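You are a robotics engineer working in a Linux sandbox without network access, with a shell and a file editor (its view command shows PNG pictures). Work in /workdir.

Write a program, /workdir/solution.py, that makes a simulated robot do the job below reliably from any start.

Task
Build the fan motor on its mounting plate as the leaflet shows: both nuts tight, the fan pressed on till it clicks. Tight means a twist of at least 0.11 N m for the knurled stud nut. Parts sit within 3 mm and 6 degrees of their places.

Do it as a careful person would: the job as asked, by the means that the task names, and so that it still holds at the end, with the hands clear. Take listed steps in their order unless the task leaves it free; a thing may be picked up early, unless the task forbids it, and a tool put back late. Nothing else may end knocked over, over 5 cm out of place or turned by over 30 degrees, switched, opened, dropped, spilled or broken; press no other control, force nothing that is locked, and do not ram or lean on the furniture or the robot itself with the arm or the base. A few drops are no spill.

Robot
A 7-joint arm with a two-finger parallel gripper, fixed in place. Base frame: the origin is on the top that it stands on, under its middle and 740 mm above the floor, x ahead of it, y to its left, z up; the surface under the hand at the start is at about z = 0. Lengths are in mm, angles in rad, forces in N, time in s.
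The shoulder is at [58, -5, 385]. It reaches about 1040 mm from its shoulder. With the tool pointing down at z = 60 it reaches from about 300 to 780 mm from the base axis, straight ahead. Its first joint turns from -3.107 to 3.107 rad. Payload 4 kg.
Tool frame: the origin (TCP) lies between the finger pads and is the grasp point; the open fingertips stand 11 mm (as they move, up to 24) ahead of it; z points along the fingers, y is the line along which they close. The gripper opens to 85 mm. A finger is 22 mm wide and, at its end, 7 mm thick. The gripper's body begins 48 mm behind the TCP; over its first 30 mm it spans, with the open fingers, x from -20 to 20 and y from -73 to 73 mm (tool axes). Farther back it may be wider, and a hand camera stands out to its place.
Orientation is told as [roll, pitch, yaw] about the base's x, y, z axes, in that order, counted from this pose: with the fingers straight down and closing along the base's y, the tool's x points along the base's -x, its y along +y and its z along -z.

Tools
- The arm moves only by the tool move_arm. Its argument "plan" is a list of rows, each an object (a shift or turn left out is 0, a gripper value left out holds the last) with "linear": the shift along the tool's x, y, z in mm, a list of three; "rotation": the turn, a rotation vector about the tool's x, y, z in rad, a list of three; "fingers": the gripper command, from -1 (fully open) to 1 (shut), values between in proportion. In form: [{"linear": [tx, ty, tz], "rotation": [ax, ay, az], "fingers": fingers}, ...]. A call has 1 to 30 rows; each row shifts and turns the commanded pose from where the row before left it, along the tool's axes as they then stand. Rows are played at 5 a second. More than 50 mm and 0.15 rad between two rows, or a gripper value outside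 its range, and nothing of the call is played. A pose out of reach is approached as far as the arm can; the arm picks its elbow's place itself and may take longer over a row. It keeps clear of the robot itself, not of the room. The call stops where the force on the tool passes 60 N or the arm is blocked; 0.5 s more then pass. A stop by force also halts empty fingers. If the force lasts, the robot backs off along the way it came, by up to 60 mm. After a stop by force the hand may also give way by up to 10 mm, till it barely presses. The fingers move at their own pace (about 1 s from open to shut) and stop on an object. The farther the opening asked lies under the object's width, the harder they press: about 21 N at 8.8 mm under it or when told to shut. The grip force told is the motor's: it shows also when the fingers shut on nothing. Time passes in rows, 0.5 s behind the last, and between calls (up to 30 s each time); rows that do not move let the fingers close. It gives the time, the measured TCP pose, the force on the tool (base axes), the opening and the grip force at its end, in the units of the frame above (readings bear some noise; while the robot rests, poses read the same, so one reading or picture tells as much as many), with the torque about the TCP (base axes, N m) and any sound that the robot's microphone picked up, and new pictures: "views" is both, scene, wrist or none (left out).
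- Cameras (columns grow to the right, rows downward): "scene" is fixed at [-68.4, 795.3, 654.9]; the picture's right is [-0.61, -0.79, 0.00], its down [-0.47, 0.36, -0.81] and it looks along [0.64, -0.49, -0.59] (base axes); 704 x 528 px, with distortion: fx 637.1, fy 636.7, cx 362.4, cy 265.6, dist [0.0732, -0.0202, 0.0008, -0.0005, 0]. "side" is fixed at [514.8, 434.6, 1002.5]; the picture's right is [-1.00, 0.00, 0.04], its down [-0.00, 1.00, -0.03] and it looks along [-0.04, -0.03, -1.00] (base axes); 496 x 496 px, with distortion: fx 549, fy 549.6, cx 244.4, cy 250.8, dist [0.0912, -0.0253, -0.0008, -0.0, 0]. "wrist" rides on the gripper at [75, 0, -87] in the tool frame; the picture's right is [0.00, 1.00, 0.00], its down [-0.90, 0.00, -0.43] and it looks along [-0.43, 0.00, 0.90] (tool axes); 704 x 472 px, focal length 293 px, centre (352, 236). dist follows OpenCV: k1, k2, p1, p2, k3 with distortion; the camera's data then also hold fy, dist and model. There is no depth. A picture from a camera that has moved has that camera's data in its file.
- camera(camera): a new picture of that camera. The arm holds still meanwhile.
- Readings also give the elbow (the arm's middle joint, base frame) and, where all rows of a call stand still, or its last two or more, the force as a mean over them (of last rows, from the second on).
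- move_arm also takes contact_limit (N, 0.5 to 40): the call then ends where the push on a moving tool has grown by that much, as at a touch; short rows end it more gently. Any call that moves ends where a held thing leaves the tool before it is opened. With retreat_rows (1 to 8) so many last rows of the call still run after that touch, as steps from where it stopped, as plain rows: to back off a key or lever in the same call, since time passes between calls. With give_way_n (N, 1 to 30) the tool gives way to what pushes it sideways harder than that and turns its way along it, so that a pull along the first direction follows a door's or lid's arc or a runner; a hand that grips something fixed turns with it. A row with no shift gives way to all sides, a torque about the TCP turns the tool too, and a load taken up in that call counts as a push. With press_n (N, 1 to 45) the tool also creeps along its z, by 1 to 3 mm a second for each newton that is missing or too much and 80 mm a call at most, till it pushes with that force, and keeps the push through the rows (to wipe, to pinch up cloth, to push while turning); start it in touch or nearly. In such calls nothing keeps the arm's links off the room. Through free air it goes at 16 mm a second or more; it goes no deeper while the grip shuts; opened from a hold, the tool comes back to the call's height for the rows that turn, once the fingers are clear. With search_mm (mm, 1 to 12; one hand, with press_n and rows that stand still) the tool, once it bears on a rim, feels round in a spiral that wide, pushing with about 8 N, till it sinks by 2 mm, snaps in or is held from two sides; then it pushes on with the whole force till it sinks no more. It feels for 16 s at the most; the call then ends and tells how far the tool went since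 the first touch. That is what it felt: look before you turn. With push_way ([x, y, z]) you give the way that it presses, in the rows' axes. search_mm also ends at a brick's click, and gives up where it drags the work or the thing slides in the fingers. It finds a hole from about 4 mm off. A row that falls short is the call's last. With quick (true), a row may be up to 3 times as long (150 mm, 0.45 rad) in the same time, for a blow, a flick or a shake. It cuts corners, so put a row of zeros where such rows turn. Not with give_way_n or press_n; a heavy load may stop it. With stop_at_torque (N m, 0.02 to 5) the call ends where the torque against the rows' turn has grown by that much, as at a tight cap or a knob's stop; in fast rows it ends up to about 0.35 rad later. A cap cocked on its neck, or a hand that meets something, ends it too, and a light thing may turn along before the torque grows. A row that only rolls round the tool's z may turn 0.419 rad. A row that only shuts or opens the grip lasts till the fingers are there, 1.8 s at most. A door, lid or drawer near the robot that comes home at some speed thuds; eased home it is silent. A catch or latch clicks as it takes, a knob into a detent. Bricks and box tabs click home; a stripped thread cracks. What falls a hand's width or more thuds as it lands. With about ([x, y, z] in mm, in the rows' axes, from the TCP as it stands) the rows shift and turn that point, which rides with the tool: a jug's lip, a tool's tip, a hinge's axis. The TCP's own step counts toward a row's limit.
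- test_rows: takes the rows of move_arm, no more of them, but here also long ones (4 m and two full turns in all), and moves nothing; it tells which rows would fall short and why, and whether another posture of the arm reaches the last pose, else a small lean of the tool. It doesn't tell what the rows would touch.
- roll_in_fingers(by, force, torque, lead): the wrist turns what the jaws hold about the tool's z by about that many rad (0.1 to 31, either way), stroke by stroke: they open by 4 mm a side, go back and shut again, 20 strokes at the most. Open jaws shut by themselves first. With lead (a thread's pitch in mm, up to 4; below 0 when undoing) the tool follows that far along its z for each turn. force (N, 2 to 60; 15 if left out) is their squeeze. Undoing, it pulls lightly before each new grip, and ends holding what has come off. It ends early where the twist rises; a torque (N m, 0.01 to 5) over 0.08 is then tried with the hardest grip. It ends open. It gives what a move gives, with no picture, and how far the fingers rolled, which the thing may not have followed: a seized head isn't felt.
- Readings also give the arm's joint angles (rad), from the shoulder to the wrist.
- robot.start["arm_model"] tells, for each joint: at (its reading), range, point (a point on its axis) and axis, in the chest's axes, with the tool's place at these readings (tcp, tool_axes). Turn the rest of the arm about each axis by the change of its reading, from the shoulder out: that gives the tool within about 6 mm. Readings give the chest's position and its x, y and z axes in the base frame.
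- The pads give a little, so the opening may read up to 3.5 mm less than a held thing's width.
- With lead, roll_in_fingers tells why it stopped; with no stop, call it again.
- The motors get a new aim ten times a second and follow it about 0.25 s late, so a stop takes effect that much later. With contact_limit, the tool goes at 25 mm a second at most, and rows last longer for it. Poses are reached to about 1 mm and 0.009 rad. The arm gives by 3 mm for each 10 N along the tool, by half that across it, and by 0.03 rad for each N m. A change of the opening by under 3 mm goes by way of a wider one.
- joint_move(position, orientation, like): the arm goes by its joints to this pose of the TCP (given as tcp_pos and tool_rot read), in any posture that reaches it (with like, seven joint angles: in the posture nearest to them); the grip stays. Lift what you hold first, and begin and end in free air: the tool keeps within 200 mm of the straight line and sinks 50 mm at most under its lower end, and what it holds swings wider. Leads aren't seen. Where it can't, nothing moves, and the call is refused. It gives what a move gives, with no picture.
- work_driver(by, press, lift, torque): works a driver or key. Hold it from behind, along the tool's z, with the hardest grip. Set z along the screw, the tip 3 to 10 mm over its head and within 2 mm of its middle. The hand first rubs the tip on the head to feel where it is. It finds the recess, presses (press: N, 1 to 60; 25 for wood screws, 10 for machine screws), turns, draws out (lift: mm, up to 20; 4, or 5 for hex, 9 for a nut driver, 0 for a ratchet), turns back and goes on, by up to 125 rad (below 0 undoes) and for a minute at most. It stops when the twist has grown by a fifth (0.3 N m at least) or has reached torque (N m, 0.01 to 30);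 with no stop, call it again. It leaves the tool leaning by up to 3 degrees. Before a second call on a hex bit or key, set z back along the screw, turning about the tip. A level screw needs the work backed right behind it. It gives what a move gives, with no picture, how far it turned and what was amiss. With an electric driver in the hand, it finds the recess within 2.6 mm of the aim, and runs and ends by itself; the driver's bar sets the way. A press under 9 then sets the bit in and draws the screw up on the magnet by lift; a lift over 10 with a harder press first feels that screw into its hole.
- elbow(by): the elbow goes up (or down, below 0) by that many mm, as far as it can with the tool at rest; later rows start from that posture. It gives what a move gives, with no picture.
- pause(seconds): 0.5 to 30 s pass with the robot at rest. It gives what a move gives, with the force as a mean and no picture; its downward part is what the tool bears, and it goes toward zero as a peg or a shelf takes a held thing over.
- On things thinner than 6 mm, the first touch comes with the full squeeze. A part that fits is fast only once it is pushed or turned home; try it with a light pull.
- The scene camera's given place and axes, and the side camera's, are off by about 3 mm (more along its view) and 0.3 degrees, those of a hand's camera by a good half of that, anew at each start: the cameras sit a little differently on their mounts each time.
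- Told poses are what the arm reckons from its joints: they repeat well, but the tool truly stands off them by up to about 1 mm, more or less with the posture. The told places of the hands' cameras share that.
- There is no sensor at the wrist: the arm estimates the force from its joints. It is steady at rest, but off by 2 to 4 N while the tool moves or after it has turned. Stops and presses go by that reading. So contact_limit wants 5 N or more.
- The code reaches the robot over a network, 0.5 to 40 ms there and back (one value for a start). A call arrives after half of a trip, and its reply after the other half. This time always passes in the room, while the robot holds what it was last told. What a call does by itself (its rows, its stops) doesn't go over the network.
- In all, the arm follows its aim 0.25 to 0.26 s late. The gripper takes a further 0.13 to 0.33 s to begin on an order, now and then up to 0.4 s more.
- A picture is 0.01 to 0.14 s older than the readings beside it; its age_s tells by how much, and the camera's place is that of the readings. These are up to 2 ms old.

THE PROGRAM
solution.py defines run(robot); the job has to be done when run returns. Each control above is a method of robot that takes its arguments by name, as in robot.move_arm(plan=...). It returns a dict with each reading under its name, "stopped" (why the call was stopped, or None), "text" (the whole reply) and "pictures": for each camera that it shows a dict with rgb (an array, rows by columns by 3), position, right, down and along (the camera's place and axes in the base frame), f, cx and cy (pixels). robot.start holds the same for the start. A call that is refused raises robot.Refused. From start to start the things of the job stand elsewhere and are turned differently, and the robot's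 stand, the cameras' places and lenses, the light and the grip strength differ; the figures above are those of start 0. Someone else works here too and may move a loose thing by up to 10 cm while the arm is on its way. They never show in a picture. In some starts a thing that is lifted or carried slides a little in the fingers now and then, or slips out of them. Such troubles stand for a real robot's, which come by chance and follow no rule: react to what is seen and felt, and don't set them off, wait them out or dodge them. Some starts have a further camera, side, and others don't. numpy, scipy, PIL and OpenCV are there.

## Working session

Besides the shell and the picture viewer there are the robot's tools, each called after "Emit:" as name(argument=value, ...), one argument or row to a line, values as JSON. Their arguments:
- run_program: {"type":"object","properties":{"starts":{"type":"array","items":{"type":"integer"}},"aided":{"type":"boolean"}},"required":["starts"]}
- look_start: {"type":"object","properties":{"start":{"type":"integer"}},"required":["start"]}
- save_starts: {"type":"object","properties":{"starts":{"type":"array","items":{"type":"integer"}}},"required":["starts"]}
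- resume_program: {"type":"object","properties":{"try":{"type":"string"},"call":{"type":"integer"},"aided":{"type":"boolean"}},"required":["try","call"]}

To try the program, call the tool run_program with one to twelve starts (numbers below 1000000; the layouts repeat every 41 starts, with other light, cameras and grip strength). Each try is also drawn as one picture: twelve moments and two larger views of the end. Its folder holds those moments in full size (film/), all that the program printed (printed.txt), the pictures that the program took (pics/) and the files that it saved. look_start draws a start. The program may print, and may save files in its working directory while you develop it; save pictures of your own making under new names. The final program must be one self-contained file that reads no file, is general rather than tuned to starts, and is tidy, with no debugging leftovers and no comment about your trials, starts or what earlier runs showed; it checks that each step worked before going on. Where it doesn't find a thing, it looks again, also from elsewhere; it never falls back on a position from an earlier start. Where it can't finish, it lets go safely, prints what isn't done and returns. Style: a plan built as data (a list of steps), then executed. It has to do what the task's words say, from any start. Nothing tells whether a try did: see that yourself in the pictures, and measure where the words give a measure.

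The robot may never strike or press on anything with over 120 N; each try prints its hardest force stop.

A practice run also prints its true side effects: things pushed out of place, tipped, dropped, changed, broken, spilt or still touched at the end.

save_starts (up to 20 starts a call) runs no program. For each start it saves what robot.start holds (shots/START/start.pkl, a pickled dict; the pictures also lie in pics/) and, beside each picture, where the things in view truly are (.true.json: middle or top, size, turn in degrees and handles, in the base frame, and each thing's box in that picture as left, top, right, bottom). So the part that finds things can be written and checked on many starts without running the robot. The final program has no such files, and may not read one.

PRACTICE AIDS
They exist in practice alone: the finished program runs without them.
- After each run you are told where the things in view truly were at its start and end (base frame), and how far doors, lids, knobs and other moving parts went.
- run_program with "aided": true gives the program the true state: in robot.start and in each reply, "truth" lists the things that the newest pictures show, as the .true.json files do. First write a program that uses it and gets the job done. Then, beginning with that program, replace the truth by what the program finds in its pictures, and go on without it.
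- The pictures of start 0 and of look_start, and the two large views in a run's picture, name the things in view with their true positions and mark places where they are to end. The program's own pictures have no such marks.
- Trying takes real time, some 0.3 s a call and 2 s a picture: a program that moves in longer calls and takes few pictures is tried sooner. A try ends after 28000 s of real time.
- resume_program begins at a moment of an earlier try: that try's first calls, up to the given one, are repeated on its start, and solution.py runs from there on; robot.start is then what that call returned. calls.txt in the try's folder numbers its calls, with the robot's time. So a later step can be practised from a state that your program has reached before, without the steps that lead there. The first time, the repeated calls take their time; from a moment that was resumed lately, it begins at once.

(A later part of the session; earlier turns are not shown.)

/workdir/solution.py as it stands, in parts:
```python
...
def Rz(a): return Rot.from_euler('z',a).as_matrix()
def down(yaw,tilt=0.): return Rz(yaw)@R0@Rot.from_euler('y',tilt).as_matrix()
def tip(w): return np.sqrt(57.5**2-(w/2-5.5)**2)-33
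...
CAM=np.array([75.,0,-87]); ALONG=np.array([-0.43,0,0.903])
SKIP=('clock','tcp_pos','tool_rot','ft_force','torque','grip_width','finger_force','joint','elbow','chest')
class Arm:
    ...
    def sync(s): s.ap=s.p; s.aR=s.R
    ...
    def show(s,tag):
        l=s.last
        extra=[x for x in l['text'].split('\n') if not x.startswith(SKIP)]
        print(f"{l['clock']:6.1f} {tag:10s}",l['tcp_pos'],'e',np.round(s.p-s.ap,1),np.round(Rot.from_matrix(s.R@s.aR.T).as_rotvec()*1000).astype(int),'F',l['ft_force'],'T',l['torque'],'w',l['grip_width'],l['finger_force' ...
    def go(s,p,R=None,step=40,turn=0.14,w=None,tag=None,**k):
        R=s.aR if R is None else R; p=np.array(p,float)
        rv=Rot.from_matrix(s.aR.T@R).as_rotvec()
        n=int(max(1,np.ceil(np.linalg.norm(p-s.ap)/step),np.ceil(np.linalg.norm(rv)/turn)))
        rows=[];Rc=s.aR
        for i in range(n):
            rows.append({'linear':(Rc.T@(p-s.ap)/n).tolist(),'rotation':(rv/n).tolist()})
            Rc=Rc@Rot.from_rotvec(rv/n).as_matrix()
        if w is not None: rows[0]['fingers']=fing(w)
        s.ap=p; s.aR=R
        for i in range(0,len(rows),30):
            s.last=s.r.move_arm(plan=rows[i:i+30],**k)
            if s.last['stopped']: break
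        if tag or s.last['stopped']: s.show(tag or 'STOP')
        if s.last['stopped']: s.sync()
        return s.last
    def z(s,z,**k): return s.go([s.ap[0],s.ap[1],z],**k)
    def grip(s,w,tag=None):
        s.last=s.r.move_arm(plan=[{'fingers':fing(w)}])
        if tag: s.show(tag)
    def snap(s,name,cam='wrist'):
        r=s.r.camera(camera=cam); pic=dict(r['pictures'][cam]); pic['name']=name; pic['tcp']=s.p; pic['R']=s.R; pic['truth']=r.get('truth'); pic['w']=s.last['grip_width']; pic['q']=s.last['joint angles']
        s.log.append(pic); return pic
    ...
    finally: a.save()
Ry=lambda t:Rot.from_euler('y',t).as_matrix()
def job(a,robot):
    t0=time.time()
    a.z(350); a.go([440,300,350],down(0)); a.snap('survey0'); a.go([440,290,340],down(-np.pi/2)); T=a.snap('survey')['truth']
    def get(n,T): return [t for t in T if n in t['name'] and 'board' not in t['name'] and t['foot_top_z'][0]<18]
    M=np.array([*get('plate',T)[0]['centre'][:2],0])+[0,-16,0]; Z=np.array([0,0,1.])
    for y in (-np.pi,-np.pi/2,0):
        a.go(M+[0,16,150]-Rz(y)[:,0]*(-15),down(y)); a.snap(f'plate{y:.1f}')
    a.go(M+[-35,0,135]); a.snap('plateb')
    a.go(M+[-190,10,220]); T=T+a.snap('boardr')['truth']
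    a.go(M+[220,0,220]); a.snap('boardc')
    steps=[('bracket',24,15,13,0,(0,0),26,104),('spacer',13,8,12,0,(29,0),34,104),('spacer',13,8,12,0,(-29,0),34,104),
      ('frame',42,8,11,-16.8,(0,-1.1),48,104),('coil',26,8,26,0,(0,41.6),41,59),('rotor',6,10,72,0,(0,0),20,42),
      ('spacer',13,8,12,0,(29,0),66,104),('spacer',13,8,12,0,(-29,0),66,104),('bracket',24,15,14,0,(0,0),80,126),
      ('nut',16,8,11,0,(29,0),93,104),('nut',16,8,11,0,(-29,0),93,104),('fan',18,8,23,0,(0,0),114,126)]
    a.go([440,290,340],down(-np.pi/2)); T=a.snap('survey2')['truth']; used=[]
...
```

View /workdir/v/a.png

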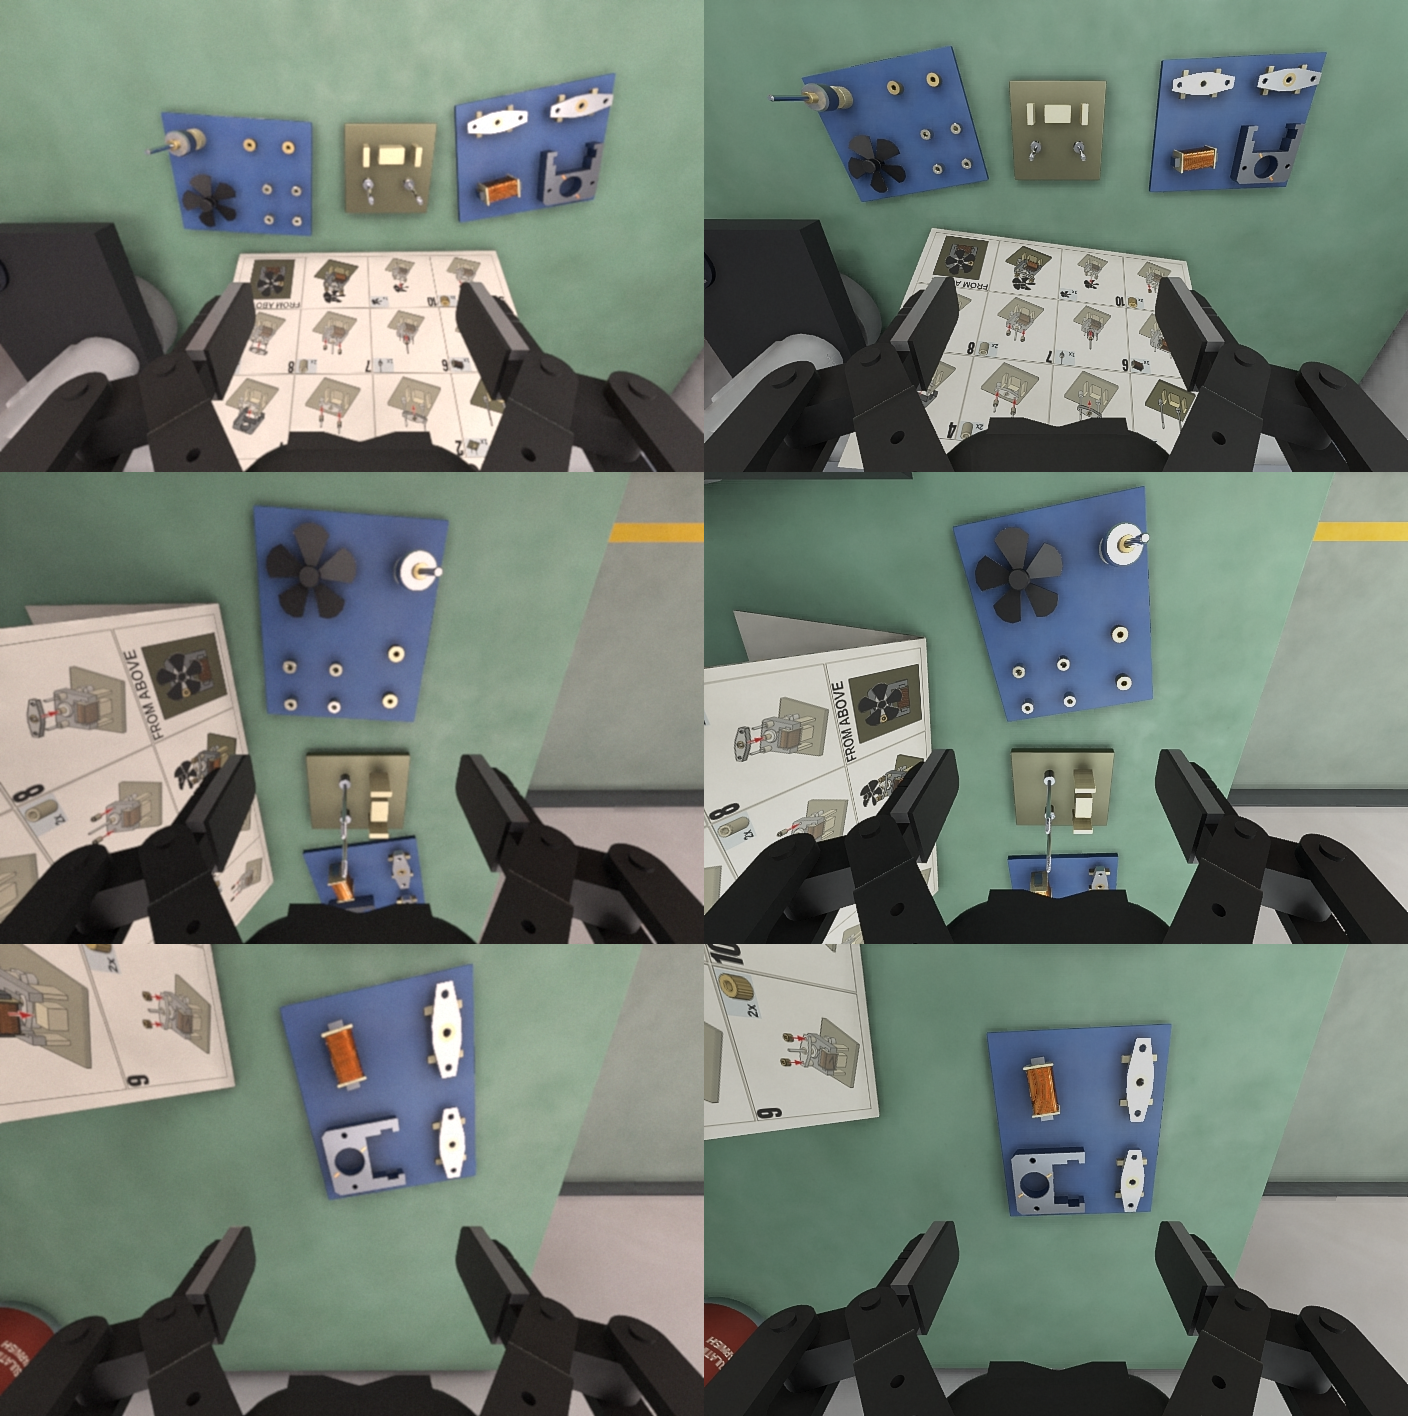

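```bash
cd /workdir && cat > job2.py <<'E'
Ry=lambda t:Rot.from_euler('y',t).as_matrix()
class Lost(Exception): pass
def job(a,robot):
    t0=time.time(); Z=np.array([0,0,1.])
    a.z(390)
    a.last=robot.joint_move(position=[440,290,380],orientation=[0,0,-np.pi/2],like=[0.3,0.5,-0.56,1.4,0.28,1.24,0.67]); a.sync(); a.show('jm'); print(a.last['joint angles'])
    a.go([440,290,340],down(-np.pi/2)); T=a.snap('survey')['truth']
    def get(n,T): return [t for t in T if n in t['name'] and 'board' not in t['name'] and t['foot_top_z'][0]<18]
    M=np.array([*get('plate',T)[0]['centre'][:2],0])+[0,-16,0]
    for y in (-np.pi,-np.pi/2,0):
        a.go(M+[0,16,150]-Rz(y)[:,0]*(-15),down(y)); a.snap(f'plate{y:.1f}')
    for n in ('rotor board','core board'):
        c=[t for t in T if n in t['name']][0]['centre']; a.go([c[0]+20,c[1],200]); a.snap(n)
    steps=[('bracket',24,15,13,0,(0,0),26,104),('spacer',13,8,12,0,(29,0),34,104),('spacer',13,8,12,0,(-29,0),34,104),
      ('frame',42,8,11,-16.8,(0,-1.1),48,104),('coil',26,8,26,0,(0,41.6),41,59),('rotor',6,10,72,0,(0,0),20,42),
      ('spacer',13,8,12,0,(29,0),66,104),('spacer',13,8,12,0,(-29,0),66,104),('bracket',24,15,14,0,(0,0),80,126),
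      ('nut',16,8,11,0,(29,0),93,104),('nut',16,8,11,0,(-29,0),93,104),('fan',18,8,23,0,(0,0),114,126)]
    for k,(n,w,foot,tz,gy,xy,seat,entry) in enumerate(steps):
      t=min(get(n,T),key=lambda t:np.hypot(t['centre'][0]-60,t['centre'][1])); T.remove(t)
      for attempt in range(3):
       tag=f'{k}{n}'+'x'*attempt
       try:
        top=t['foot_top_z'][1]
        def pose(t):
            yaw=np.radians(t['yaw']%360-180); c=np.array([*t['centre'][:2],t['foot_top_z'][0]])
            c=c+Rz(yaw)[:,1]*gy+Rz(yaw)[:,0]*(2 if n=='fan' else 0)
            if n not in('bracket','frame','coil'): yaw=0
            dz=tz-foot if n!='bracket' or t['foot_top_z'][0]>12 else 1.5
            for lean in np.arange(0,.6,.01):
                G=Ry(-lean)@down(0); off=Z*(dz+4+5*np.sin(lean))-G[:,2]*(tip(w)-4)
                p=c+Rz(yaw)@off; R=Rz(yaw)@G
                if np.linalg.norm((p-309.5*R[:,2]-[60,0,385])[:2])<716: break
            return p,R,off,G
        def again(t,pic):
            c=[u for u in get(n,pic['truth'])]
            u=min(c,key=lambda u:np.linalg.norm(np.subtract(u['centre'],t['centre']))) if c else t
            if np.linalg.norm(np.subtract(u['centre'],t['centre']))>1.5:
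                print('   MOVED',pic['name'],t['centre'],u['centre'],u['yaw'],u['tilt'])
                T[:]=[x for x in T if n not in x['name'] or 'board' in x['name']]+[x for x in c if x is not u]
            return u
        def go(*x,**kw):
            a.go(*x,**kw)
            if a.last['grip_width']<3 or 'left the tool' in (a.last['stopped'] or ''): raise Lost()
        p,R,off,G=pose(t)
        a.go([p[0]-(25 if p[0]>660 else 0),p[1],170],R,w=85); a.go([p[0],p[1],max(top+60,130)]); t=again(t,a.snap(tag+'_hi')); p,R,off,G=pose(t)
        a.go([p[0],p[1],top+32],R,w=w+22); t=again(t,a.snap(tag+'_lo')); p,R,off,G=pose(t)
        a.go([p[0],p[1],top+32],R)
        a.go(p,R,step=5,contact_limit=10); a.grip(0); g=(a.last['grip_width'],a.last['finger_force']); a.snap(tag+'_shut')
        go(p+Z*20,step=5); go(p+Z*90); q=M+[*xy,0]+off; go([p[0]-(25 if p[0]>660 else 0),p[1],140+off[2]]); a.snap(tag+'_up'); go(q+Z*140,G)
        go(q+Z*(max(entry,104)+8)); go(q+Z*(entry+4),step=5,contact_limit=8); pic=a.snap(tag+'_hover')
        f=lambda T:[(np.round(np.array(t['centre'])-M).astype(int).tolist(),int(t['yaw']),t['tilt']) for t in T if n in t['name'] and 'board' not in t['name'] and t['foot_top_z'][0]>seat-6 and abs(t['centre'][0]-M[0]-xy[0])<20]
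        h=f(pic['truth'])
        go(q+Z*(entry-4),step=1,free=False); e=a.p[2]-a.ap[2]
        if e>2.5:
            a.go(q+Z*(entry+.5),free=False)
            a.last=robot.move_arm(plan=[{}]*3,press_n=8,search_mm=3); a.show('search'); a.sync(); q[:2]=a.p[:2]
        if k==8: a.go(q+Z*106,step=3,contact_limit=10,free=False); a.go(q+Z*100,step=1,free=False)
        a.go(q+Z*(seat+3),step=4,contact_limit=10,free=False)
        a.go(q+Z*(seat-2),step=1,contact_limit=12,free=False); sz=a.p[2]-q[2]-seat
        a.z(a.p[2],free=False); a.grip(w+5)
        print(tag,g[1],h,round(e,1),round(sz,1),end=' ')
        if n=='nut':
            c=np.array([*q[:2],92+tip(16)]); hits=''
            for s in range(40):
                a.sync(); a.go(c,down(.78),turn=.4); a.grip(0)
                if s>=16:
                    robot.pause(seconds=1.0)
                    a.last=robot.move_arm(plan=[{'rotation':[0,0,.02]}]*3,stop_at_torque=.13); hits+='X' if a.last['stopped'] else '.'
                    if 'heard' in a.last['text']: print(a.last['text'])
                a.last=robot.move_arm(plan=[{'rotation':[0,0,.38],'linear':[0,0,.1]}]*4)
                if 'heard' in a.last['text']: print(s,a.last['text'])
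                a.grip(21)
                if s>=20 and s%2==0: a.snap(f'{tag}_s{s}')
                if hits[-6:].count('X')>=4: break
            print(hits,end=' '); a.sync(); a.go(c,down(0),turn=.4)
        a.z(175,step=20); a.go([q[0]-35,q[1],170],w=85); a.grip(85); pic=a.snap(tag+'_done')
        print(f(pic['truth']),int(a.last['clock']))
        break
       except Lost:
        print(tag,'LOST at',a.p); a.z(max(a.p[2],150)); a.grip(85); a.snap(tag+'_lost'); a.go([440,290,340],down(-np.pi/2)); T=a.snap('survey')['truth']
        t=min([u for u in T if n in u['name'] and 'board' not in u['name']],key=lambda u:np.linalg.norm(np.subtract(u['centre'],t['centre']))); T.remove(t); print('   ',t['centre'],t['yaw'],t['tilt'],t['foot_top_z'])
        if t['tilt']>20: return
E
python - <<'E'
s=open('/workdir/solution.py').read()
i=s.index("Ry=lambda")
s=s[:i].replace("turn=0.14,w=None","turn=0.14,w=None")+open('/workdir/job2.py').read()
open('/workdir/solution.py','w').write(s)
E
python -c "import solution"; grep -n "0.39\|0.4\|rotation" runs/008_start0/solution.py runs/007_start0/solution.py | head
```

```text
runs/008_start0/solution.py:9:CAM=np.array([75.,0,-87]); ALONG=np.array([-0.43,0,0.903])
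runs/008_start0/solution.py:29:            rows.append({'linear':(Rc.T@(p-s.ap)/n).tolist(),'rotation':(rv/n).tolist()})
runs/007_start0/solution.py:9:CAM=np.array([75.,0,-87]); ALONG=np.array([-0.43,0,0.903])
runs/007_start0/solution.py:29:            rows.append({'linear':(Rc.T@(p-s.ap)/n).tolist(),'rotation':(rv/n).tolist()})
runs/007_start0/solution.py:55:    G=Ry(-0.2)@down(0); off=np.array([0,0,4])-G[:,2]*(24.1-4.5)
```

```bash
cd /workdir && sed -n '50,90p' runs/009_start0/solution.py; sed -n '50,90p' runs/010_start0/solution.py; head -20 runs/009_start0/printed.txt | cut -c1-220
```

```text
    finally: a.save()
def tr(p,n): print([(t['centre'],t['yaw'],t['tilt']) for t in p['truth'] if n in t['name'] and t['centre'][2]>50])
def job(a,robot):
    M=np.array([440,304.])
    a.go(a.p,down(0)); a.z(180)
    h=10.5+24.4-8
    a.go([275,376,180],down(0),w=30); a.z(55); a.z(8+h,step=5,tag='at',contact_limit=10); a.snap('n_pre'); a.grip(0,'shut'); a.snap('n_shut')
    a.z(55,step=5); a.z(170); a.go([*(M+[29,0]),170]); a.z(104+h+8); a.z(104+h+3,step=5,tag='hover'); tr(a.snap('n_hover'),'nut')
    for z in (99,97,96,95,94,93,92): 
        a.z(z+h,step=1,tag=f'z{z}',contact_limit=10)
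    tr(a.snap('n_on'),'nut')
    z=94+h
    for i in range(38):
        z=max(z-0.2,88+h)
        a.go([*a.ap[:2],z],down(-0.785),turn=0.4)
        l=a.last; e=a.p-a.ap; r=Rot.from_matrix(a.R@a.aR.T).as_rotvec()[2]
        t=''
        if i<3 or i>24: t=[(t['centre'][2],t['yaw']) for t in a.snap('x')['truth'] if 'nut' in t['name'] and t['centre'][0]>450]
        print(i,l['clock'],e.round(1),round(r,3),l['ft_force'],l['torque'][2],l.get('sound'),t)
        a.grip(21); a.go(a.ap,down(0.785),turn=0.4); a.grip(0)
    a.go(a.ap,down(0),turn=0.1,stop_at_torque=0.15,tag='tq')
    a.grip(21); a.go(a.ap,down(0)); a.z(190); a.snap('n_done')
    h=24+24.4-8
    a.go([186,312,190],w=30); a.z(70); a.z(8+h,step=3,tag='at',contact_limit=8); a.snap('f_pre'); a.grip(0,'shut'); a.snap('f_shut')
    a.z(80,step=5); a.z(190); a.go([*M,190]); a.z(126+h+3,step=5,tag='hover'); tr(a.snap('f_hover'),'fan')
    for z in range(124,100,-2):
        a.z(z+h,step=1,tag=f'z{z}')
        if a.last['ft_force'][2]>35: break
    tr(a.snap('f_on'),'fan')
    finally: a.save()
def tr(p,n): print([(t['centre'],t['yaw'],t['tilt']) for t in p['truth'] if n in t['name'] and t['centre'][2]>50])
def job(a,robot):
    M=np.array([440,304.]); t0=time.time()
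    a.show_=a.show; a.show=lambda t:None if t=='STOP' else a.show_(t)
    def probe(tag,p,n):
        for thr in (0.08,0.12,0.16,0.2,0.25,0.3,0.36):
            out=[]
            for k in range(n):
                a.grip(21); a.sync(); a.go(p,down(0.2+0.2*k),turn=0.4); 
                a.go(p,down(0.1+0.2*k),turn=0.4); a.grip(0); t1=a.last['torque'][2]
                l=a.go(p,down(-0.2+0.2*k),turn=0.05,stop_at_torque=thr)
                out.append((l['stopped'][11:17] if l['stopped'] else '-',round(l['torque'][2]-t1,2)))
            print(tag,thr,out,l.get('sound'))
            if all(o[0]=='-' for o in out): break
    a.go(a.p,down(0))
    probe('tight',[411,304,115.5],3); tr(a.snap('x'),'nut')
    a.grip(21); a.go(a.p,down(0)); a.z(180); print('t',time.time()-t0,a.last['clock'])
    h=10.5+24.4-8
    a.go([275,376,180],down(0),w=30); a.z(55); a.z(8+h,step=5,contact_limit=10); a.grip(0)
    a.z(55,step=5); a.z(170); a.go([*(M+[29,0]),170]); a.z(104+h+8); a.z(104+h+3,step=5); a.z(95+h,step=1)
    for z in (93,92,91,90,89): 
        a.z(z+h,step=1,tag=f'z{z}',contact_limit=10)
    tr(a.snap('n_on'),'nut')
    a.z(93+h); a.go(a.ap,down(-0.78))
    probe('free',[469,304,93+h],3)
    a.grip(21); a.go(a.ap,down(0)); a.z(190); print('t',time.time()-t0,a.last['clock'])
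    h=24+24.4-8
    a.go([186,312,190],w=30); a.z(70); a.z(8+h,step=3,tag='at',contact_limit=8); a.snap('f_pre'); a.grip(0,'shut'); a.snap('f_shut')
    a.z(80,step=5); a.z(190); a.go([*M,190]); a.z(126+h+3,step=5,tag='hover'); tr(a.snap('f_hover'),'fan')
    for z in range(124,98,-2):
        l=a.z(z+h,step=1); print(z,round(a.p[2]-h,1),l['ft_force'],[x for x in l['text'].split('\n') if not x.startswith(SKIP)])
        if a.last['ft_force'][2]>35: break
    tr(a.snap('f_on'),'fan'); print(l.keys())
    a.z(a.p[2]); a.grip(30); a.z(200); tr(a.snap('f_done'),'fan')
 523.6 at         [274.4, 376.1, 34.8] e [-0.6  0.1 -0.1] [ 0  0 -2] F [0.1, 0.3, 0.6] T [0.01, -0.05, 0.02] w 30.0 0.1 
 524.8 shut       [274.7, 375.7, 34.5] e [-0.3 -0.3 -0.4] [ 0  0 -2] F [-0.1, 0.4, 0.9] T [-0.03, -0.05, 0.11] w 15.9 20.7 ['mean force: [-0.19, 0.29, 0.91]']
 530.7 hover      [468.4, 303.5, 133.8] e [-0.6 -0.5 -0.1] [ 2 -2 -2] F [0.2, -0.3, 1.0] T [0.13, -0.13, 0.09] w 15.9 20.6 
[([411.0, 304.0, 94.0], -155.0, 0), ([469.0, 304.0, 113.0], 165.0, 0)]
 532.8 z99        [468.5, 303.3, 125.7] e [-0.5 -0.7 -0.2] [ 0  0 -2] F [-0.8, 0.6, -1.1] T [-0.19, -0.27, 0.05] w 15.9 20.9 
 533.8 z97        [468.4, 303.1, 123.0] e [-0.6 -0.9 -0.9] [ 0  0 -2] F [0.2, 0.1, -0.3] T [-0.02, 0.04, -0.11] w 15.5 20.6 
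 534.5 z96        [468.5, 303.1, 123.2] e [-0.5 -0.9  0.3] [ 2  0 -2] F [0.1, 0.3, -0.5] T [-0.01, 0.0, -0.01] w 15.5 20.8 
 535.2 z95        [468.4, 303.2, 122.3] e [-0.6 -0.8  0.4] [ 0  0 -2] F [0.2, 0.2, -0.1] T [0.04, 0.12, 0.0] w 15.5 20.3 
 535.9 z94        [468.4, 303.2, 121.3] e [-0.6 -0.8  0.4] [ 2 -2 -2] F [0.3, 0.1, 0.8] T [0.03, -0.07, 0.06] w 15.5 20.8 
 536.6 z93        [468.8, 303.8, 119.1] e [-0.2 -0.2 -0.8] [ 2  0 -2] F [0.6, 1.3, -1.8] T [-0.09, 0.04, -0.04] w 15.5 20.8 
 537.3 z92        [468.8, 303.8, 119.1] e [-0.2 -0.2  0.2] [ 2  0 -2] F [0.1, 0.1, -0.2] T [0.0, -0.02, -0.02] w 15.5 21.4 
[([411.0, 304.0, 94.0], -155.0, 0), ([469.0, 304.0, 99.0], 167.0, 0)]
0 538.4 [-0.2 -0.2 -1.7] 0.001 [-0.7, 1.9, -6.8] 0.02 None [(99.0, 122.0)]
1 544.8 [-0.4 -0.5 -0.3] -0.001 [-0.7, 0.2, -3.6] 0.15 None [(98.0, 34.0)]
2 550.6 [-0.3 -0.6 -1. ] -0.002 [-2.1, 0.7, -3.0] -0.04 None [(98.0, -56.0)]
3 556.2 [-0.2 -0.6 -1. ] 0.0 [-2.3, -0.1, -2.0] -0.14 None 
4 562.3 [-0.2 -0.6 -1.1] -0.004 [-3.1, 0.2, -2.9] 0.02 None 
5 567.9 [-0.7 -0.1 -1.1] -0.006 [-1.2, 0.6, -3.4] 0.14 None 
6 574.5 [-0.4 -0.1 -0.2] -0.009 [-1.1, -2.1, 1.0] 0.12 None 
7 581.2 [-0.3 -0.4 -1.7] -0.002 [-1.8, 0.8, -1.9] 0.07 None 
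```

Emit:
run_program(
  starts=[11,29,2,4,5,6,7,9,10,13,14,34],
  aided=true,
)

```text
start 11: the program ran to its end; ended at 745 s after 604 calls; force stops 0; side effects: none; picture: runs/014_start11/film.png
truly, at the start (base frame, mm): bearing bracket middle [774.0, 368.0, 19.0], turned 162.0 degrees; bearing bracket middle [675.0, 400.0, 19.0], turned 162.0 degrees; stud spacer middle [374.0, 309.0, 15.0], turned -160.0 degrees; stud spacer middle [334.0, 295.0, 15.0], turned -160.0 degrees; stud spacer middle [358.0, 353.0, 15.0], turned -160.0 degrees; stud spacer middle [319.0, 339.0, 15.0], turned -160.0 degrees; laminated motor frame middle [745.0, 283.0, 17.0], turned 162.0 degrees; field coil middle [650.0, 312.0, 24.0], turned 168.0 degrees; rotor middle [207.0, 365.0, 63.0], turned -160.0 degrees; knurled stud nut middle [329.0, 406.0, 14.0], turned -160.0 degrees; knurled stud nut middle [280.0, 389.0, 14.0], turned -160.0 degrees; fan middle [244.0, 285.0, 21.0], turned -160.0 degrees; motor leaflet middle [470.0, 105.0, 133.0], turned 179.0 degrees
truly, at the end (base frame, mm): bearing bracket middle [490.0, 304.0, 84.0], turned 180.0 degrees; bearing bracket middle [489.0, 304.0, 30.0], turned -180.0 degrees; stud spacer middle [519.0, 304.0, 73.0], turned -160.0 degrees; stud spacer middle [519.0, 304.0, 41.0], turned -161.0 degrees; stud spacer middle [461.0, 304.0, 73.0], turned -160.0 degrees; stud spacer middle [461.0, 304.0, 41.0], turned -162.0 degrees; laminated motor frame middle [490.0, 319.0, 57.0], turned -180.0 degrees; field coil middle [489.0, 346.0, 57.0], turned -180.0 degrees; rotor middle [490.0, 304.0, 73.0], turned -161.0 degrees; knurled stud nut middle [461.0, 304.0, 94.0], turned 179.0 degrees;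 knurled stud nut middle [519.0, 304.0, 94.0], turned -2.0 degrees; fan middle [488.0, 303.0, 127.0], turned -161.0 degrees; motor mounting plate middle [490.0, 320.0, 52.0], turned -180.0 degrees; motor leaflet middle [470.0, 105.0, 133.0], turned 179.0 degrees; rotor board middle [280.0, 334.0, 12.0], turned -160.0 degrees; core board middle [708.0, 331.0, 8.0], turned 162.0 degrees
  11.3 jm         [440.0, 289.8, 380.1] e [0. 0. 0.] [0 0 0] F [-1.8, -0.3, 2.6] T [0.05, -0.59, 0.44] w 85.2 0.1 
[0.318, 0.483, -0.534, 1.379, 0.244, 1.347, 0.71]
  26.5 SHORT      [706.3, 332.0, 199.2] e [-21.7   1.   -0.8] [ 4 -4  2] F [-0.3, -0.5, 0.7] T [0.06, 0.03, 0.21] w 85.2 0.0 ['out of reach, approached as far as the arm can: row 11 (row 11: joint 4 at its end (1 is at the shoulder); short by 21.0 mm and 0.0 rad)']
   note 26.5 ['out of reach, approached as far as the arm can: row 11 (row 11: joint 4 at its end (1 is at the shoulder); short by 21.0 mm and 0.0 rad)']
0bracket 30.9 [([0, 0, 112], -180, 0)] -0.2 0.1 [([0, 0, 30], -180, 0)] 54
1spacer 30.8 [([29, 0, 115], -161, 0)] 0.3 -0.4 [([30, 0, 41], -162, 0)] 81
2spacer 30.6 [([-29, 0, 115], -161, 0)] 0.2 0.4 [([-29, 0, 41], -162, 0)] 109
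 130.9 STOP       [489.8, 302.7, 81.2] e [ 0.9 -0.2  4.6] [6 0 2] F [-1.3, 0.0, -2.8] T [0.04, -0.28, 0.04] w 42.0 31.0 ["stopped in row 13: the force on the tool changed by as much as was asked; the commanded pose now lies on the row's line, as far along as the tool got"]
 133.1 STOP       [489.7, 302.6, 81.2] e [ 0.8 -0.3  9.6] [0 0 0] F [-0.3, 0.1, -2.7] T [0.07, -0.03, 0.02] w 42.0 30.6 ["stopped in row 8: the force on the tool changed by as much as was asked; the commanded pose now lies on the row's line, as far along as the tool got"]
3frame 30.5 [([0, 16, 109], -180, 1)] -0.3 7.6 [([0, 16, 57], 180, 0)] 138
4coil 30.4 [([0, 41, 78], -180, 0)] -0.4 0.9 [([0, 42, 57], -180, 0)] 164
5rotor 30.2 [([-1, 0, 100], -161, 0)] 0.4 -0.2 [([0, -1, 73], -161, 0)] 195
6spacer 31.0 [([28, 0, 115], -160, 0)] -0.5 -0.8 [([29, 0, 73], -160, 0)] 219
7spacer 31.1 [([-28, 0, 115], -161, 0)] -0.2 -0.4 [([-29, 0, 73], -161, 0)] 245
8bracket 30.5 [([1, 0, 134], 180, 0)] 0.2 -0.5 [([0, 0, 84], 180, 0)] 275
9nut 31.2 [([28, 0, 114], -161, 1)] -0.0 -0.0 ......X..XXX [([29, 0, 94], -2, 0)] 507
10nut 31.0 [([-29, 0, 114], -160, 0)] 0.3 -0.1 ...X..X.XXX [([-29, 0, 94], 179, 0)] 721
   note 740.0 ['heard: snap']
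11fan 31.3 [([-1, -2, 143], -160, 0)] 0.1 -0.8 [([-2, -1, 127], -161, 0)] 744

start 29: the program crashed; ended at 291 s after 273 calls; force stops 0; side effects: none; picture: runs/014_start29/film.png
truly, at the start (base frame, mm): bearing bracket middle [732.0, 350.0, 19.0], turned 144.0 degrees; bearing bracket middle [647.0, 410.0, 19.0], turned 144.0 degrees; stud spacer middle [333.0, 262.0, 15.0], turned -173.0 degrees; stud spacer middle [292.0, 257.0, 15.0], turned -173.0 degrees; stud spacer middle [328.0, 308.0, 15.0], turned -173.0 degrees; stud spacer middle [286.0, 304.0, 15.0], turned -173.0 degrees; laminated motor frame middle [678.0, 278.0, 17.0], turned 144.0 degrees; field coil middle [596.0, 335.0, 24.0], turned 150.0 degrees; rotor middle [184.0, 354.0, 63.0], turned -173.0 degrees; knurled stud nut middle [311.0, 367.0, 14.0], turned -173.0 degrees; knurled stud nut middle [260.0, 361.0, 14.0], turned -173.0 degrees; fan middle [201.0, 268.0, 21.0], turned -173.0 degrees; motor leaflet middle [458.0, 67.0, 133.0], turned 173.0 degrees; motor mounting plate middle [440.0, 320.0, 52.0], turned 180.0 degrees
truly, at the end (base frame, mm): bearing bracket middle [441.0, 304.0, 84.0], turned 180.0 degrees; bearing bracket middle [440.0, 304.0, 30.0], turned -180.0 degrees; stud spacer middle [412.0, 304.0, 41.0], turned -173.0 degrees; stud spacer middle [469.0, 304.0, 41.0], turned -172.0 degrees; stud spacer middle [411.0, 304.0, 73.0], turned -173.0 degrees; stud spacer middle [470.0, 304.0, 73.0], turned -173.0 degrees; laminated motor frame middle [440.0, 320.0, 57.0], turned -180.0 degrees; field coil middle [441.0, 346.0, 57.0], turned -180.0 degrees; rotor middle [441.0, 304.0, 73.0], turned -173.0 degrees; knurled stud nut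 middle [311.0, 367.0, 14.0], turned -173.0 degrees; knurled stud nut middle [469.0, 304.0, 99.0], turned -172.0 degrees; fan middle [201.0, 268.0, 21.0], turned -173.0 degrees; motor mounting plate middle [440.0, 320.0, 52.0], turned -180.0 degrees; core board middle [657.0, 334.0, 8.0], turned 144.0 degrees; motor leaflet middle [458.0, 67.0, 133.0], turned 173.0 degrees; rotor board middle [247.0, 307.0, 12.0], turned -173.0 degrees
   7.0 jm         [439.8, 289.9, 379.3] e [0. 0. 0.] [0 0 0] F [-1.4, -1.8, -0.7] T [0.37, -0.4, -0.45] w 85.3 0.0 
[0.288, 0.492, -0.586, 1.384, 0.271, 1.346, 0.695]
0bracket 44.1 [([0, 0, 112], -180, 0)] -0.3 0.6 [([0, 0, 30], -180, 0)] 49
1spacer 43.7 [([28, 0, 115], -174, 0)] 0.7 -0.5 [([29, 0, 41], -172, 0)] 77
2spacer 43.6 [([-28, 0, 115], -173, 0)] 0.0 -0.4 [([-28, 0, 41], -173, 0)] 103
3frame 43.9 [([1, 16, 112], 180, 1)] 0.0 4.7 [([0, 16, 57], 180, 0)] 133
4coil 44.0 [([0, 42, 78], 180, 0)] -0.6 0.6 [([1, 42, 57], 180, 0)] 160
5rotor 42.5 [([0, 0, 99], -174, 0)] 0.2 -0.7 [([1, 0, 73], -173, 0)] 190
6spacer 44.3 [([29, 0, 115], -173, 0)] 0.0 -0.3 [([30, 0, 73], -173, 0)] 216
7spacer 44.3 [([-29, 0, 115], -174, 0)] -0.3 -0.4 [([-29, 0, 73], -174, 0)] 240
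8bracket 44.1 [([1, 0, 135], 180, 0)] -0.2 -0.6 [([1, 0, 84], 180, 0)] 270
9nut 43.7 [([29, 0, 113], -172, 0)] -0.2 0.1 Traceback (most recent call last):
  File "<frozen runpy>", line 203, in _run_module_as_main
  File "<frozen runpy>", line 88, in _run_code
  File "solution.py", line 60, in run
    try: job(a,robot)
         ~~~^^^^^^^^^
  File "solution.py", line 126, in job
    a.sync(); a.go(c,down(.78),turn=.4); a.grip(0)
              ~~~~^^^^^^^^^^^^^^^^^^^^^
  File "solution.py", line 50, in go
    l=Arm.go(s,p,R,**k)
  File "solution.py", line 34, in go
    s.last=s.r.move_arm(plan=rows[i:i+30],**k)
           ~~~~~~~~~~~~^^^^^^^^^^^^^^^^^^^^^^^
           ~~~~~~~~~~~~^^
Refused: row 1 steps farther than a row can; nothing moved

start 2: the program ran to its end; ended at 752 s after 630 calls; force stops 0; side effects: none; picture: runs/014_start2/film.png
truly, at the start (base frame, mm): bearing bracket middle [745.0, 319.0, 19.0], turned 178.0 degrees; bearing bracket middle [641.0, 322.0, 19.0], turned 178.0 degrees; stud spacer middle [387.0, 214.0, 15.0], turned -178.0 degrees; stud spacer middle [345.0, 213.0, 15.0], turned -178.0 degrees; stud spacer middle [385.0, 261.0, 15.0], turned -178.0 degrees; stud spacer middle [343.0, 260.0, 15.0], turned -178.0 degrees; laminated motor frame middle [740.0, 229.0, 17.0], turned 178.0 degrees; field coil middle [640.0, 231.0, 24.0], turned -176.0 degrees; rotor middle [245.0, 318.0, 63.0], turned -178.0 degrees; knurled stud nut middle [373.0, 321.0, 14.0], turned -178.0 degrees; knurled stud nut middle [321.0, 319.0, 14.0], turned -178.0 degrees; fan middle [256.0, 231.0, 21.0], turned -178.0 degrees; rotor board middle [305.0, 266.0, 12.0], turned -178.0 degrees; motor mounting plate middle [490.0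, 270.0, 52.0], turned 180.0 degrees; motor leaflet middle [467.0, 3.0, 133.0], turned -176.0 degrees
truly, at the end (base frame, mm): bearing bracket middle [490.0, 254.0, 84.0], turned 180.0 degrees; bearing bracket middle [490.0, 254.0, 30.0], turned -180.0 degrees; stud spacer middle [519.0, 254.0, 73.0], turned -178.0 degrees; stud spacer middle [519.0, 254.0, 41.0], turned -179.0 degrees; stud spacer middle [461.0, 254.0, 73.0], turned -178.0 degrees; stud spacer middle [462.0, 254.0, 41.0], turned -179.0 degrees; laminated motor frame middle [490.0, 270.0, 57.0], turned -180.0 degrees; field coil middle [490.0, 296.0, 57.0], turned -180.0 degrees; rotor middle [490.0, 254.0, 73.0], turned -178.0 degrees; knurled stud nut middle [461.0, 254.0, 94.0], turned 148.0 degrees; knurled stud nut middle [519.0, 254.0, 94.0], turned 148.0 degrees; fan middle [488.0, 254.0, 127.0], turned -178.0 degrees; motor mounting plate middle [490.0, 270.0, 52.0], turned 180.0 degrees; rotor board middle [305.0, 267.0, 12.0], turned -178.0 degrees; motor leaflet middle [467.0, 3.0, 133.0], turned -176.0 degrees; core board middle [691.0, 264.0, 8.0], turned 178.0 degrees
   6.5 jm         [439.9, 290.1, 380.3] e [0. 0. 0.] [0 0 0] F [-1.1, 2.0, 1.9] T [-0.38, -0.06, -0.01] w 85.3 0.1 
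[0.311, 0.485, -0.548, 1.381, 0.253, 1.347, 0.71]
0bracket 39.0 [([0, 0, 112], -180, 0)] -0.1 0.3 [([0, 0, 30], -180, 0)] 46
1spacer 38.6 [([29, 0, 115], -178, 0)] -0.4 -0.1 [([29, 0, 41], -178, 0)] 72
2spacer 38.6 [([-28, 0, 115], -178, 0)] -0.1 0.1 [([-28, 0, 41], -177, 0)] 99
3frame 38.8 [([-1, 16, 116], -180, 0)] -0.1 0.7 [([0, 16, 57], -180, 0)] 126
4coil 38.8 [([-1, 42, 79], -180, 0)] -0.3 0.7 [([0, 42, 57], -180, 0)] 152
5rotor 37.7 [([1, 0, 99], -178, 0)] 0.2 0.1 [([0, 0, 73], -178, 0)] 180
6spacer 39.1 [([28, 0, 115], -178, 0)] -0.6 -0.9 [([29, 0, 73], -178, 0)] 204
7spacer 38.4 [([-29, 1, 115], -178, 0)] 0.0 -0.5 [([-29, 0, 73], -178, 0)] 228
8bracket 39.0 [([-1, 0, 134], 180, 0)] -0.1 -0.5 [([0, 0, 84], 180, 0)] 256
9nut 38.6 [([30, 1, 114], -178, 0)] -0.4 -0.3 .........XX.XX [([29, 0, 94], 148, 0)] 497
10nut 38.6 [([-28, 0, 114], -178, 0)] -0.3 -0.7 .X.......XXXX [([-29, 0, 94], 148, 0)] 728
   note 746.7 ['heard: snap']
11fan 39.0 [([-2, 1, 143], -178, 0)] 0.4 -0.6 [([-2, 0, 127], -178, 0)] 752

start 4: the program crashed; ended at 286 s after 273 calls; force stops 0; side effects: none; picture: runs/014_start4/film.png
truly, at the start (base frame, mm): bearing bracket middle [708.0, 413.0, 19.0], turned -170.0 degrees; bearing bracket middle [606.0, 394.0, 19.0], turned -170.0 degrees; stud spacer middle [325.0, 285.0, 15.0], turned -169.0 degrees; stud spacer middle [284.0, 277.0, 15.0], turned -169.0 degrees; stud spacer middle [316.0, 331.0, 15.0], turned -169.0 degrees; stud spacer middle [275.0, 323.0, 15.0], turned -169.0 degrees; laminated motor frame middle [722.0, 324.0, 17.0], turned -170.0 degrees; field coil middle [624.0, 305.0, 24.0], turned -164.0 degrees; rotor middle [168.0, 365.0, 63.0], turned -169.0 degrees; knurled stud nut middle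 [294.0, 388.0, 14.0], turned -169.0 degrees; knurled stud nut middle [243.0, 378.0, 14.0], turned -169.0 degrees; fan middle [193.0, 280.0, 21.0], turned -169.0 degrees; rotor board middle [236.0, 323.0, 12.0], turned -169.0 degrees; motor mounting plate middle [440.0, 320.0, 52.0], turned -180.0 degrees
truly, at the end (base frame, mm): bearing bracket middle [440.0, 304.0, 84.0], turned -180.0 degrees; bearing bracket middle [441.0, 304.0, 30.0], turned -180.0 degrees; stud spacer middle [469.0, 305.0, 73.0], turned -169.0 degrees; stud spacer middle [469.0, 304.0, 41.0], turned -169.0 degrees; stud spacer middle [411.0, 304.0, 73.0], turned -169.0 degrees; stud spacer middle [411.0, 304.0, 41.0], turned -169.0 degrees; laminated motor frame middle [440.0, 320.0, 57.0], turned -180.0 degrees; field coil middle [440.0, 346.0, 57.0], turned -180.0 degrees; rotor middle [440.0, 304.0, 73.0], turned -169.0 degrees; knurled stud nut middle [294.0, 388.0, 14.0], turned -169.0 degrees; knurled stud nut middle [469.0, 304.0, 99.0], turned -169.0 degrees; fan middle [193.0, 280.0, 21.0], turned -169.0 degrees; motor mounting plate middle [440.0, 320.0, 52.0], turned -180.0 degrees; core board middle [667.0, 348.0, 8.0], turned -170.0 degrees; motor leaflet middle [450.0, 58.0, 133.0], turned -174.0 degrees; rotor board middle [236.0, 323.0, 12.0], turned -169.0 degrees
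   4.8 jm         [440.3, 289.7, 380.2] e [0. 0. 0.] [0 0 0] F [-4.2, -3.8, -1.0] T [0.63, -0.52, 0.17] w 85.1 0.1 
[0.3, 0.489, -0.564, 1.381, 0.258, 1.347, 0.703]
0bracket 34.8 [([1, 0, 113], 180, 0)] 0.1 -0.8 [([0, 0, 30], 180, 0)] 46
1spacer 35.1 [([29, 0, 115], -169, 0)] 0.3 -0.2 [([29, 0, 41], -169, 0)] 74
2spacer 34.4 [([-29, 0, 116], -169, 0)] -0.2 -0.4 [([-29, 0, 41], -169, 0)] 101
3frame 34.1 [([0, 17, 116], -180, 0)] 0.2 0.7 [([0, 16, 57], -180, 0)] 129
4coil 34.7 [([0, 42, 78], 180, 0)] 0.4 0.7 [([0, 42, 57], -180, 0)] 155
5rotor 33.7 [([0, 0, 96], -169, 0)] -0.9 2.8 [([0, 0, 73], -169, 0)] 184
6spacer 34.3 [([29, 1, 115], -169, 0)] -0.4 -0.5 [([29, 1, 73], -169, 0)] 210
7spacer 34.9 [([-29, 0, 115], -169, 0)] 0.0 -0.2 [([-29, 0, 73], -169, 0)] 234
8bracket 34.8 [([0, 0, 134], -180, 0)] -0.9 -0.4 [([0, 0, 84], -180, 0)] 265
9nut 34.4 [([28, 1, 114], -169, 0)] -0.0 0.1 Traceback (most recent call last):
  File "<frozen runpy>", line 203, in _run_module_as_main
  File "<frozen runpy>", line 88, in _run_code
  File "solution.py", line 60, in run
    try: job(a,robot)
         ~~~^^^^^^^^^
  File "solution.py", line 126, in job
    a.sync(); a.go(c,down(.78),turn=.4); a.grip(0)
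              ~~~~^^^^^^^^^^^^^^^^^^^^^
  File "solution.py", line 50, in go
    l=Arm.go(s,p,R,**k)
  File "solution.py", line 34, in go
    s.last=s.r.move_arm(plan=rows[i:i+30],**k)
           ~~~~~~~~~~~~^^^^^^^^^^^^^^^^^^^^^^^
           ~~~~~~~~~~~~^^
Refused: row 1 steps farther than a row can; nothing moved

start 5: the program crashed; ended at 286 s after 273 calls; force stops 0; side effects: none; picture: runs/014_start5/film.png
truly, at the start (base frame, mm): bearing bracket middle [677.0, 354.0, 19.0], turned -176.0 degrees; bearing bracket middle [573.0, 347.0, 19.0], turned -176.0 degrees; stud spacer middle [306.0, 258.0, 15.0], turned 172.0 degrees; stud spacer middle [264.0, 264.0, 15.0], turned 172.0 degrees; stud spacer middle [312.0, 305.0, 15.0], turned 172.0 degrees; stud spacer middle [270.0, 310.0, 15.0], turned 172.0 degrees; laminated motor frame middle [682.0, 265.0, 17.0], turned -176.0 degrees; field coil middle [582.0, 256.0, 24.0], turned -170.0 degrees; rotor middle [183.0, 384.0, 63.0], turned 172.0 degrees; knurled stud nut middle [310.0, 365.0, 14.0], turned 172.0 degrees; knurled stud nut middle [259.0, 372.0, 14.0], turned 172.0 degrees; fan middle [179.0, 296.0, 21.0], turned 172.0 degrees; rotor board middle [234.0, 323.0, 12.0], turned 172.0 degrees; motor mounting plate middle [440.0, 320.0, 52.0], turned 180.0 degrees
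truly, at the end (base frame, mm): bearing bracket middle [440.0, 304.0, 84.0], turned -180.0 degrees; bearing bracket middle [441.0, 304.0, 30.0], turned 180.0 degrees; stud spacer middle [411.0, 303.0, 41.0], turned 173.0 degrees; stud spacer middle [470.0, 304.0, 41.0], turned 172.0 degrees; stud spacer middle [411.0, 303.0, 73.0], turned 172.0 degrees; stud spacer middle [469.0, 304.0, 73.0], turned 172.0 degrees; laminated motor frame middle [440.0, 319.0, 57.0], turned 180.0 degrees; field coil middle [441.0, 346.0, 57.0], turned 180.0 degrees; rotor middle [441.0, 303.0, 73.0], turned 172.0 degrees; knurled stud nut middle [310.0, 365.0, 14.0], turned 172.0 degrees; knurled stud nut middle [469.0, 304.0, 99.0], turned 172.0 degrees; fan middle [179.0, 296.0, 21.0], turned 172.0 degrees; motor mounting plate middle [440.0, 320.0, 52.0], turned 180.0 degrees; core board middle [629.0, 295.0, 8.0], turned -176.0 degrees; motor leaflet middle [438.0, 65.0, 133.0], turned -179.0 degrees; rotor board middle [234.0, 323.0, 12.0], turned 172.0 degrees
   5.1 jm         [440.7, 289.8, 379.6] e [0. 0. 0.] [0 0 0] F [-2.3, 0.9, -0.5] T [-0.27, -0.02, -0.16] w 85.1 0.0 
[0.302, 0.489, -0.562, 1.382, 0.258, 1.346, 0.702]
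0bracket 40.5 [([1, 0, 113], -180, 0)] -0.7 -0.7 [([1, 0, 30], -180, 0)] 47
1spacer 41.0 [([30, 0, 115], 172, 0)] 1.8 -0.2 [([30, 0, 41], 172, 0)] 74
2spacer 40.7 [([-30, 0, 116], 172, 0)] 0.2 -0.1 [([-29, -1, 41], 172, 0)] 101
3frame 40.5 [([0, 15, 116], -179, 0)] -0.6 0.2 [([0, 16, 57], -179, 0)] 130
4coil 40.7 [([0, 42, 79], -180, 0)] -0.4 0.9 [([1, 42, 57], 180, 0)] 157
5rotor 39.8 [([0, -1, 100], 172, 0)] 0.3 -0.8 [([1, -1, 73], 172, 0)] 185
6spacer 40.9 [([29, 0, 116], 172, 0)] -0.3 -0.7 [([29, 0, 73], 172, 0)] 211
7spacer 40.4 [([-29, -1, 115], 172, 0)] 0.0 -0.4 [([-29, -1, 73], 172, 0)] 235
8bracket 40.7 [([0, 0, 133], -180, 0)] -0.3 -0.1 [([0, 0, 84], -180, 0)] 264
9nut 40.1 [([29, -1, 113], 172, 1)] 0.3 0.3 Traceback (most recent call last):
  File "<frozen runpy>", line 203, in _run_module_as_main
  File "<frozen runpy>", line 88, in _run_code
  File "solution.py", line 60, in run
    try: job(a,robot)
         ~~~^^^^^^^^^
  File "solution.py", line 126, in job
    a.sync(); a.go(c,down(.78),turn=.4); a.grip(0)
              ~~~~^^^^^^^^^^^^^^^^^^^^^
  File "solution.py", line 50, in go
    l=Arm.go(s,p,R,**k)
  File "solution.py", line 34, in go
    s.last=s.r.move_arm(plan=rows[i:i+30],**k)
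           ~~~~~~~~~~~~^^^^^^^^^^^^^^^^^^^^^^^
           ~~~~~~~~~~~~^^
Refused: row 1 steps farther than a row can; nothing moved

start 6: the program crashed; ended at 544 s after 466 calls; force stops 0; side effects: none; picture: runs/014_start6/film.png
truly, at the start (base frame, mm): bearing bracket middle [705.0, 356.0, 19.0], turned -179.0 degrees; bearing bracket middle [601.0, 355.0, 19.0], turned -179.0 degrees; stud spacer middle [338.0, 269.0, 15.0], turned -172.0 degrees; stud spacer middle [297.0, 263.0, 15.0], turned -172.0 degrees; stud spacer middle [332.0, 315.0, 15.0], turned -172.0 degrees; stud spacer middle [290.0, 309.0, 15.0], turned -172.0 degrees; laminated motor frame middle [704.0, 266.0, 17.0], turned -179.0 degrees; field coil middle [604.0, 264.0, 24.0], turned -173.0 degrees; rotor middle [186.0, 356.0, 63.0], turned -172.0 degrees; knurled stud nut middle [313.0, 373.0, 14.0], turned -172.0 degrees; knurled stud nut middle [262.0, 365.0, 14.0], turned -172.0 degrees; fan middle [207.0, 270.0, 21.0], turned -172.0 degrees; rotor board middle [251.0, 311.0, 12.0], turned -172.0 degrees; motor mounting plate middle [440.0, 320.0, 52.0], turned 180.0 degrees
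truly, at the end (base frame, mm): bearing bracket middle [440.0, 304.0, 84.0], turned 180.0 degrees; bearing bracket middle [440.0, 304.0, 30.0], turned 180.0 degrees; stud spacer middle [468.0, 304.0, 73.0], turned -171.0 degrees; stud spacer middle [469.0, 304.0, 41.0], turned -171.0 degrees; stud spacer middle [411.0, 304.0, 73.0], turned -172.0 degrees; stud spacer middle [411.0, 304.0, 41.0], turned -171.0 degrees; laminated motor frame middle [440.0, 320.0, 57.0], turned -180.0 degrees; field coil middle [440.0, 346.0, 57.0], turned -180.0 degrees; rotor middle [441.0, 305.0, 73.0], turned -172.0 degrees; knurled stud nut middle [411.0, 304.0, 99.0], turned -172.0 degrees; knurled stud nut middle [469.0, 304.0, 94.0], turned 159.0 degrees; fan middle [207.0, 270.0, 21.0], turned -172.0 degrees; motor mounting plate middle [440.0, 320.0, 52.0], turned 180.0 degrees; rotor board middle [251.0, 311.0, 12.0], turned -172.0 degrees; motor leaflet middle [452.0, 64.0, 133.0], turned 171.0 degrees; core board middle [654.0, 299.0, 8.0], turned -179.0 degrees
   4.9 jm         [439.9, 290.1, 379.8] e [0. 0. 0.] [0 0 0] F [-1.7, 5.7, -1.1] T [-0.68, 0.0, -0.08] w 85.2 0.2 
[0.302, 0.487, -0.56, 1.382, 0.255, 1.346, 0.707]
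0bracket 39.5 [([0, 0, 112], -180, 0)] 0.1 -0.5 [([1, 0, 30], 180, 0)] 45
1spacer 39.8 [([29, 0, 115], -171, 0)] 0.2 0.0 [([30, 0, 41], -171, 0)] 72
2spacer 39.9 [([-28, 1, 115], -172, 0)] -0.4 -0.1 [([-29, 0, 41], -171, 0)] 99
3frame 39.5 [([0, 16, 117], 180, 0)] -0.2 0.2 [([0, 16, 57], 180, 0)] 129
4coil 39.8 [([0, 42, 79], 180, 0)] -0.6 0.8 [([0, 42, 57], 180, 0)] 155
5rotor 38.7 [([0, 0, 99], -172, 0)] 0.2 -0.2 [([1, 0, 73], -172, 0)] 184
6spacer 40.1 [([28, 0, 115], -171, 1)] -0.1 -0.1 [([29, 0, 73], -171, 0)] 209
7spacer 39.7 [([-30, 0, 115], -171, 0)] 0.0 -0.6 [([-29, 0, 73], -171, 0)] 233
8bracket 39.8 [([1, 0, 134], -180, 0)] 0.2 -0.4 [([1, 0, 84], -180, 0)] 262
9nut 39.5 [([28, 0, 114], -171, 1)] -0.8 -0.6 ..........X..XXX [([29, 0, 94], 159, 0)] 524
10nut 39.8 [([-29, 0, 114], -171, 0)] 0.3 -0.4 Traceback (most recent call last):
  File "<frozen runpy>", line 203, in _run_module_as_main
  File "<frozen runpy>", line 88, in _run_code
  File "solution.py", line 60, in run
    try: job(a,robot)
         ~~~^^^^^^^^^
  File "solution.py", line 126, in job
    a.sync(); a.go(c,down(.78),turn=.4); a.grip(0)
              ~~~~^^^^^^^^^^^^^^^^^^^^^
  File "solution.py", line 50, in go
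    l=Arm.go(s,p,R,**k)
  File "solution.py", line 34, in go
    s.last=s.r.move_arm(plan=rows[i:i+30],**k)
           ~~~~~~~~~~~~^^^^^^^^^^^^^^^^^^^^^^^
           ~~~~~~~~~~~~^^
Refused: row 1 steps farther than a row can; nothing moved

start 7: the program crashed; ended at 300 s after 274 calls; force stops 0; side effects: none; picture: runs/014_start7/film.png
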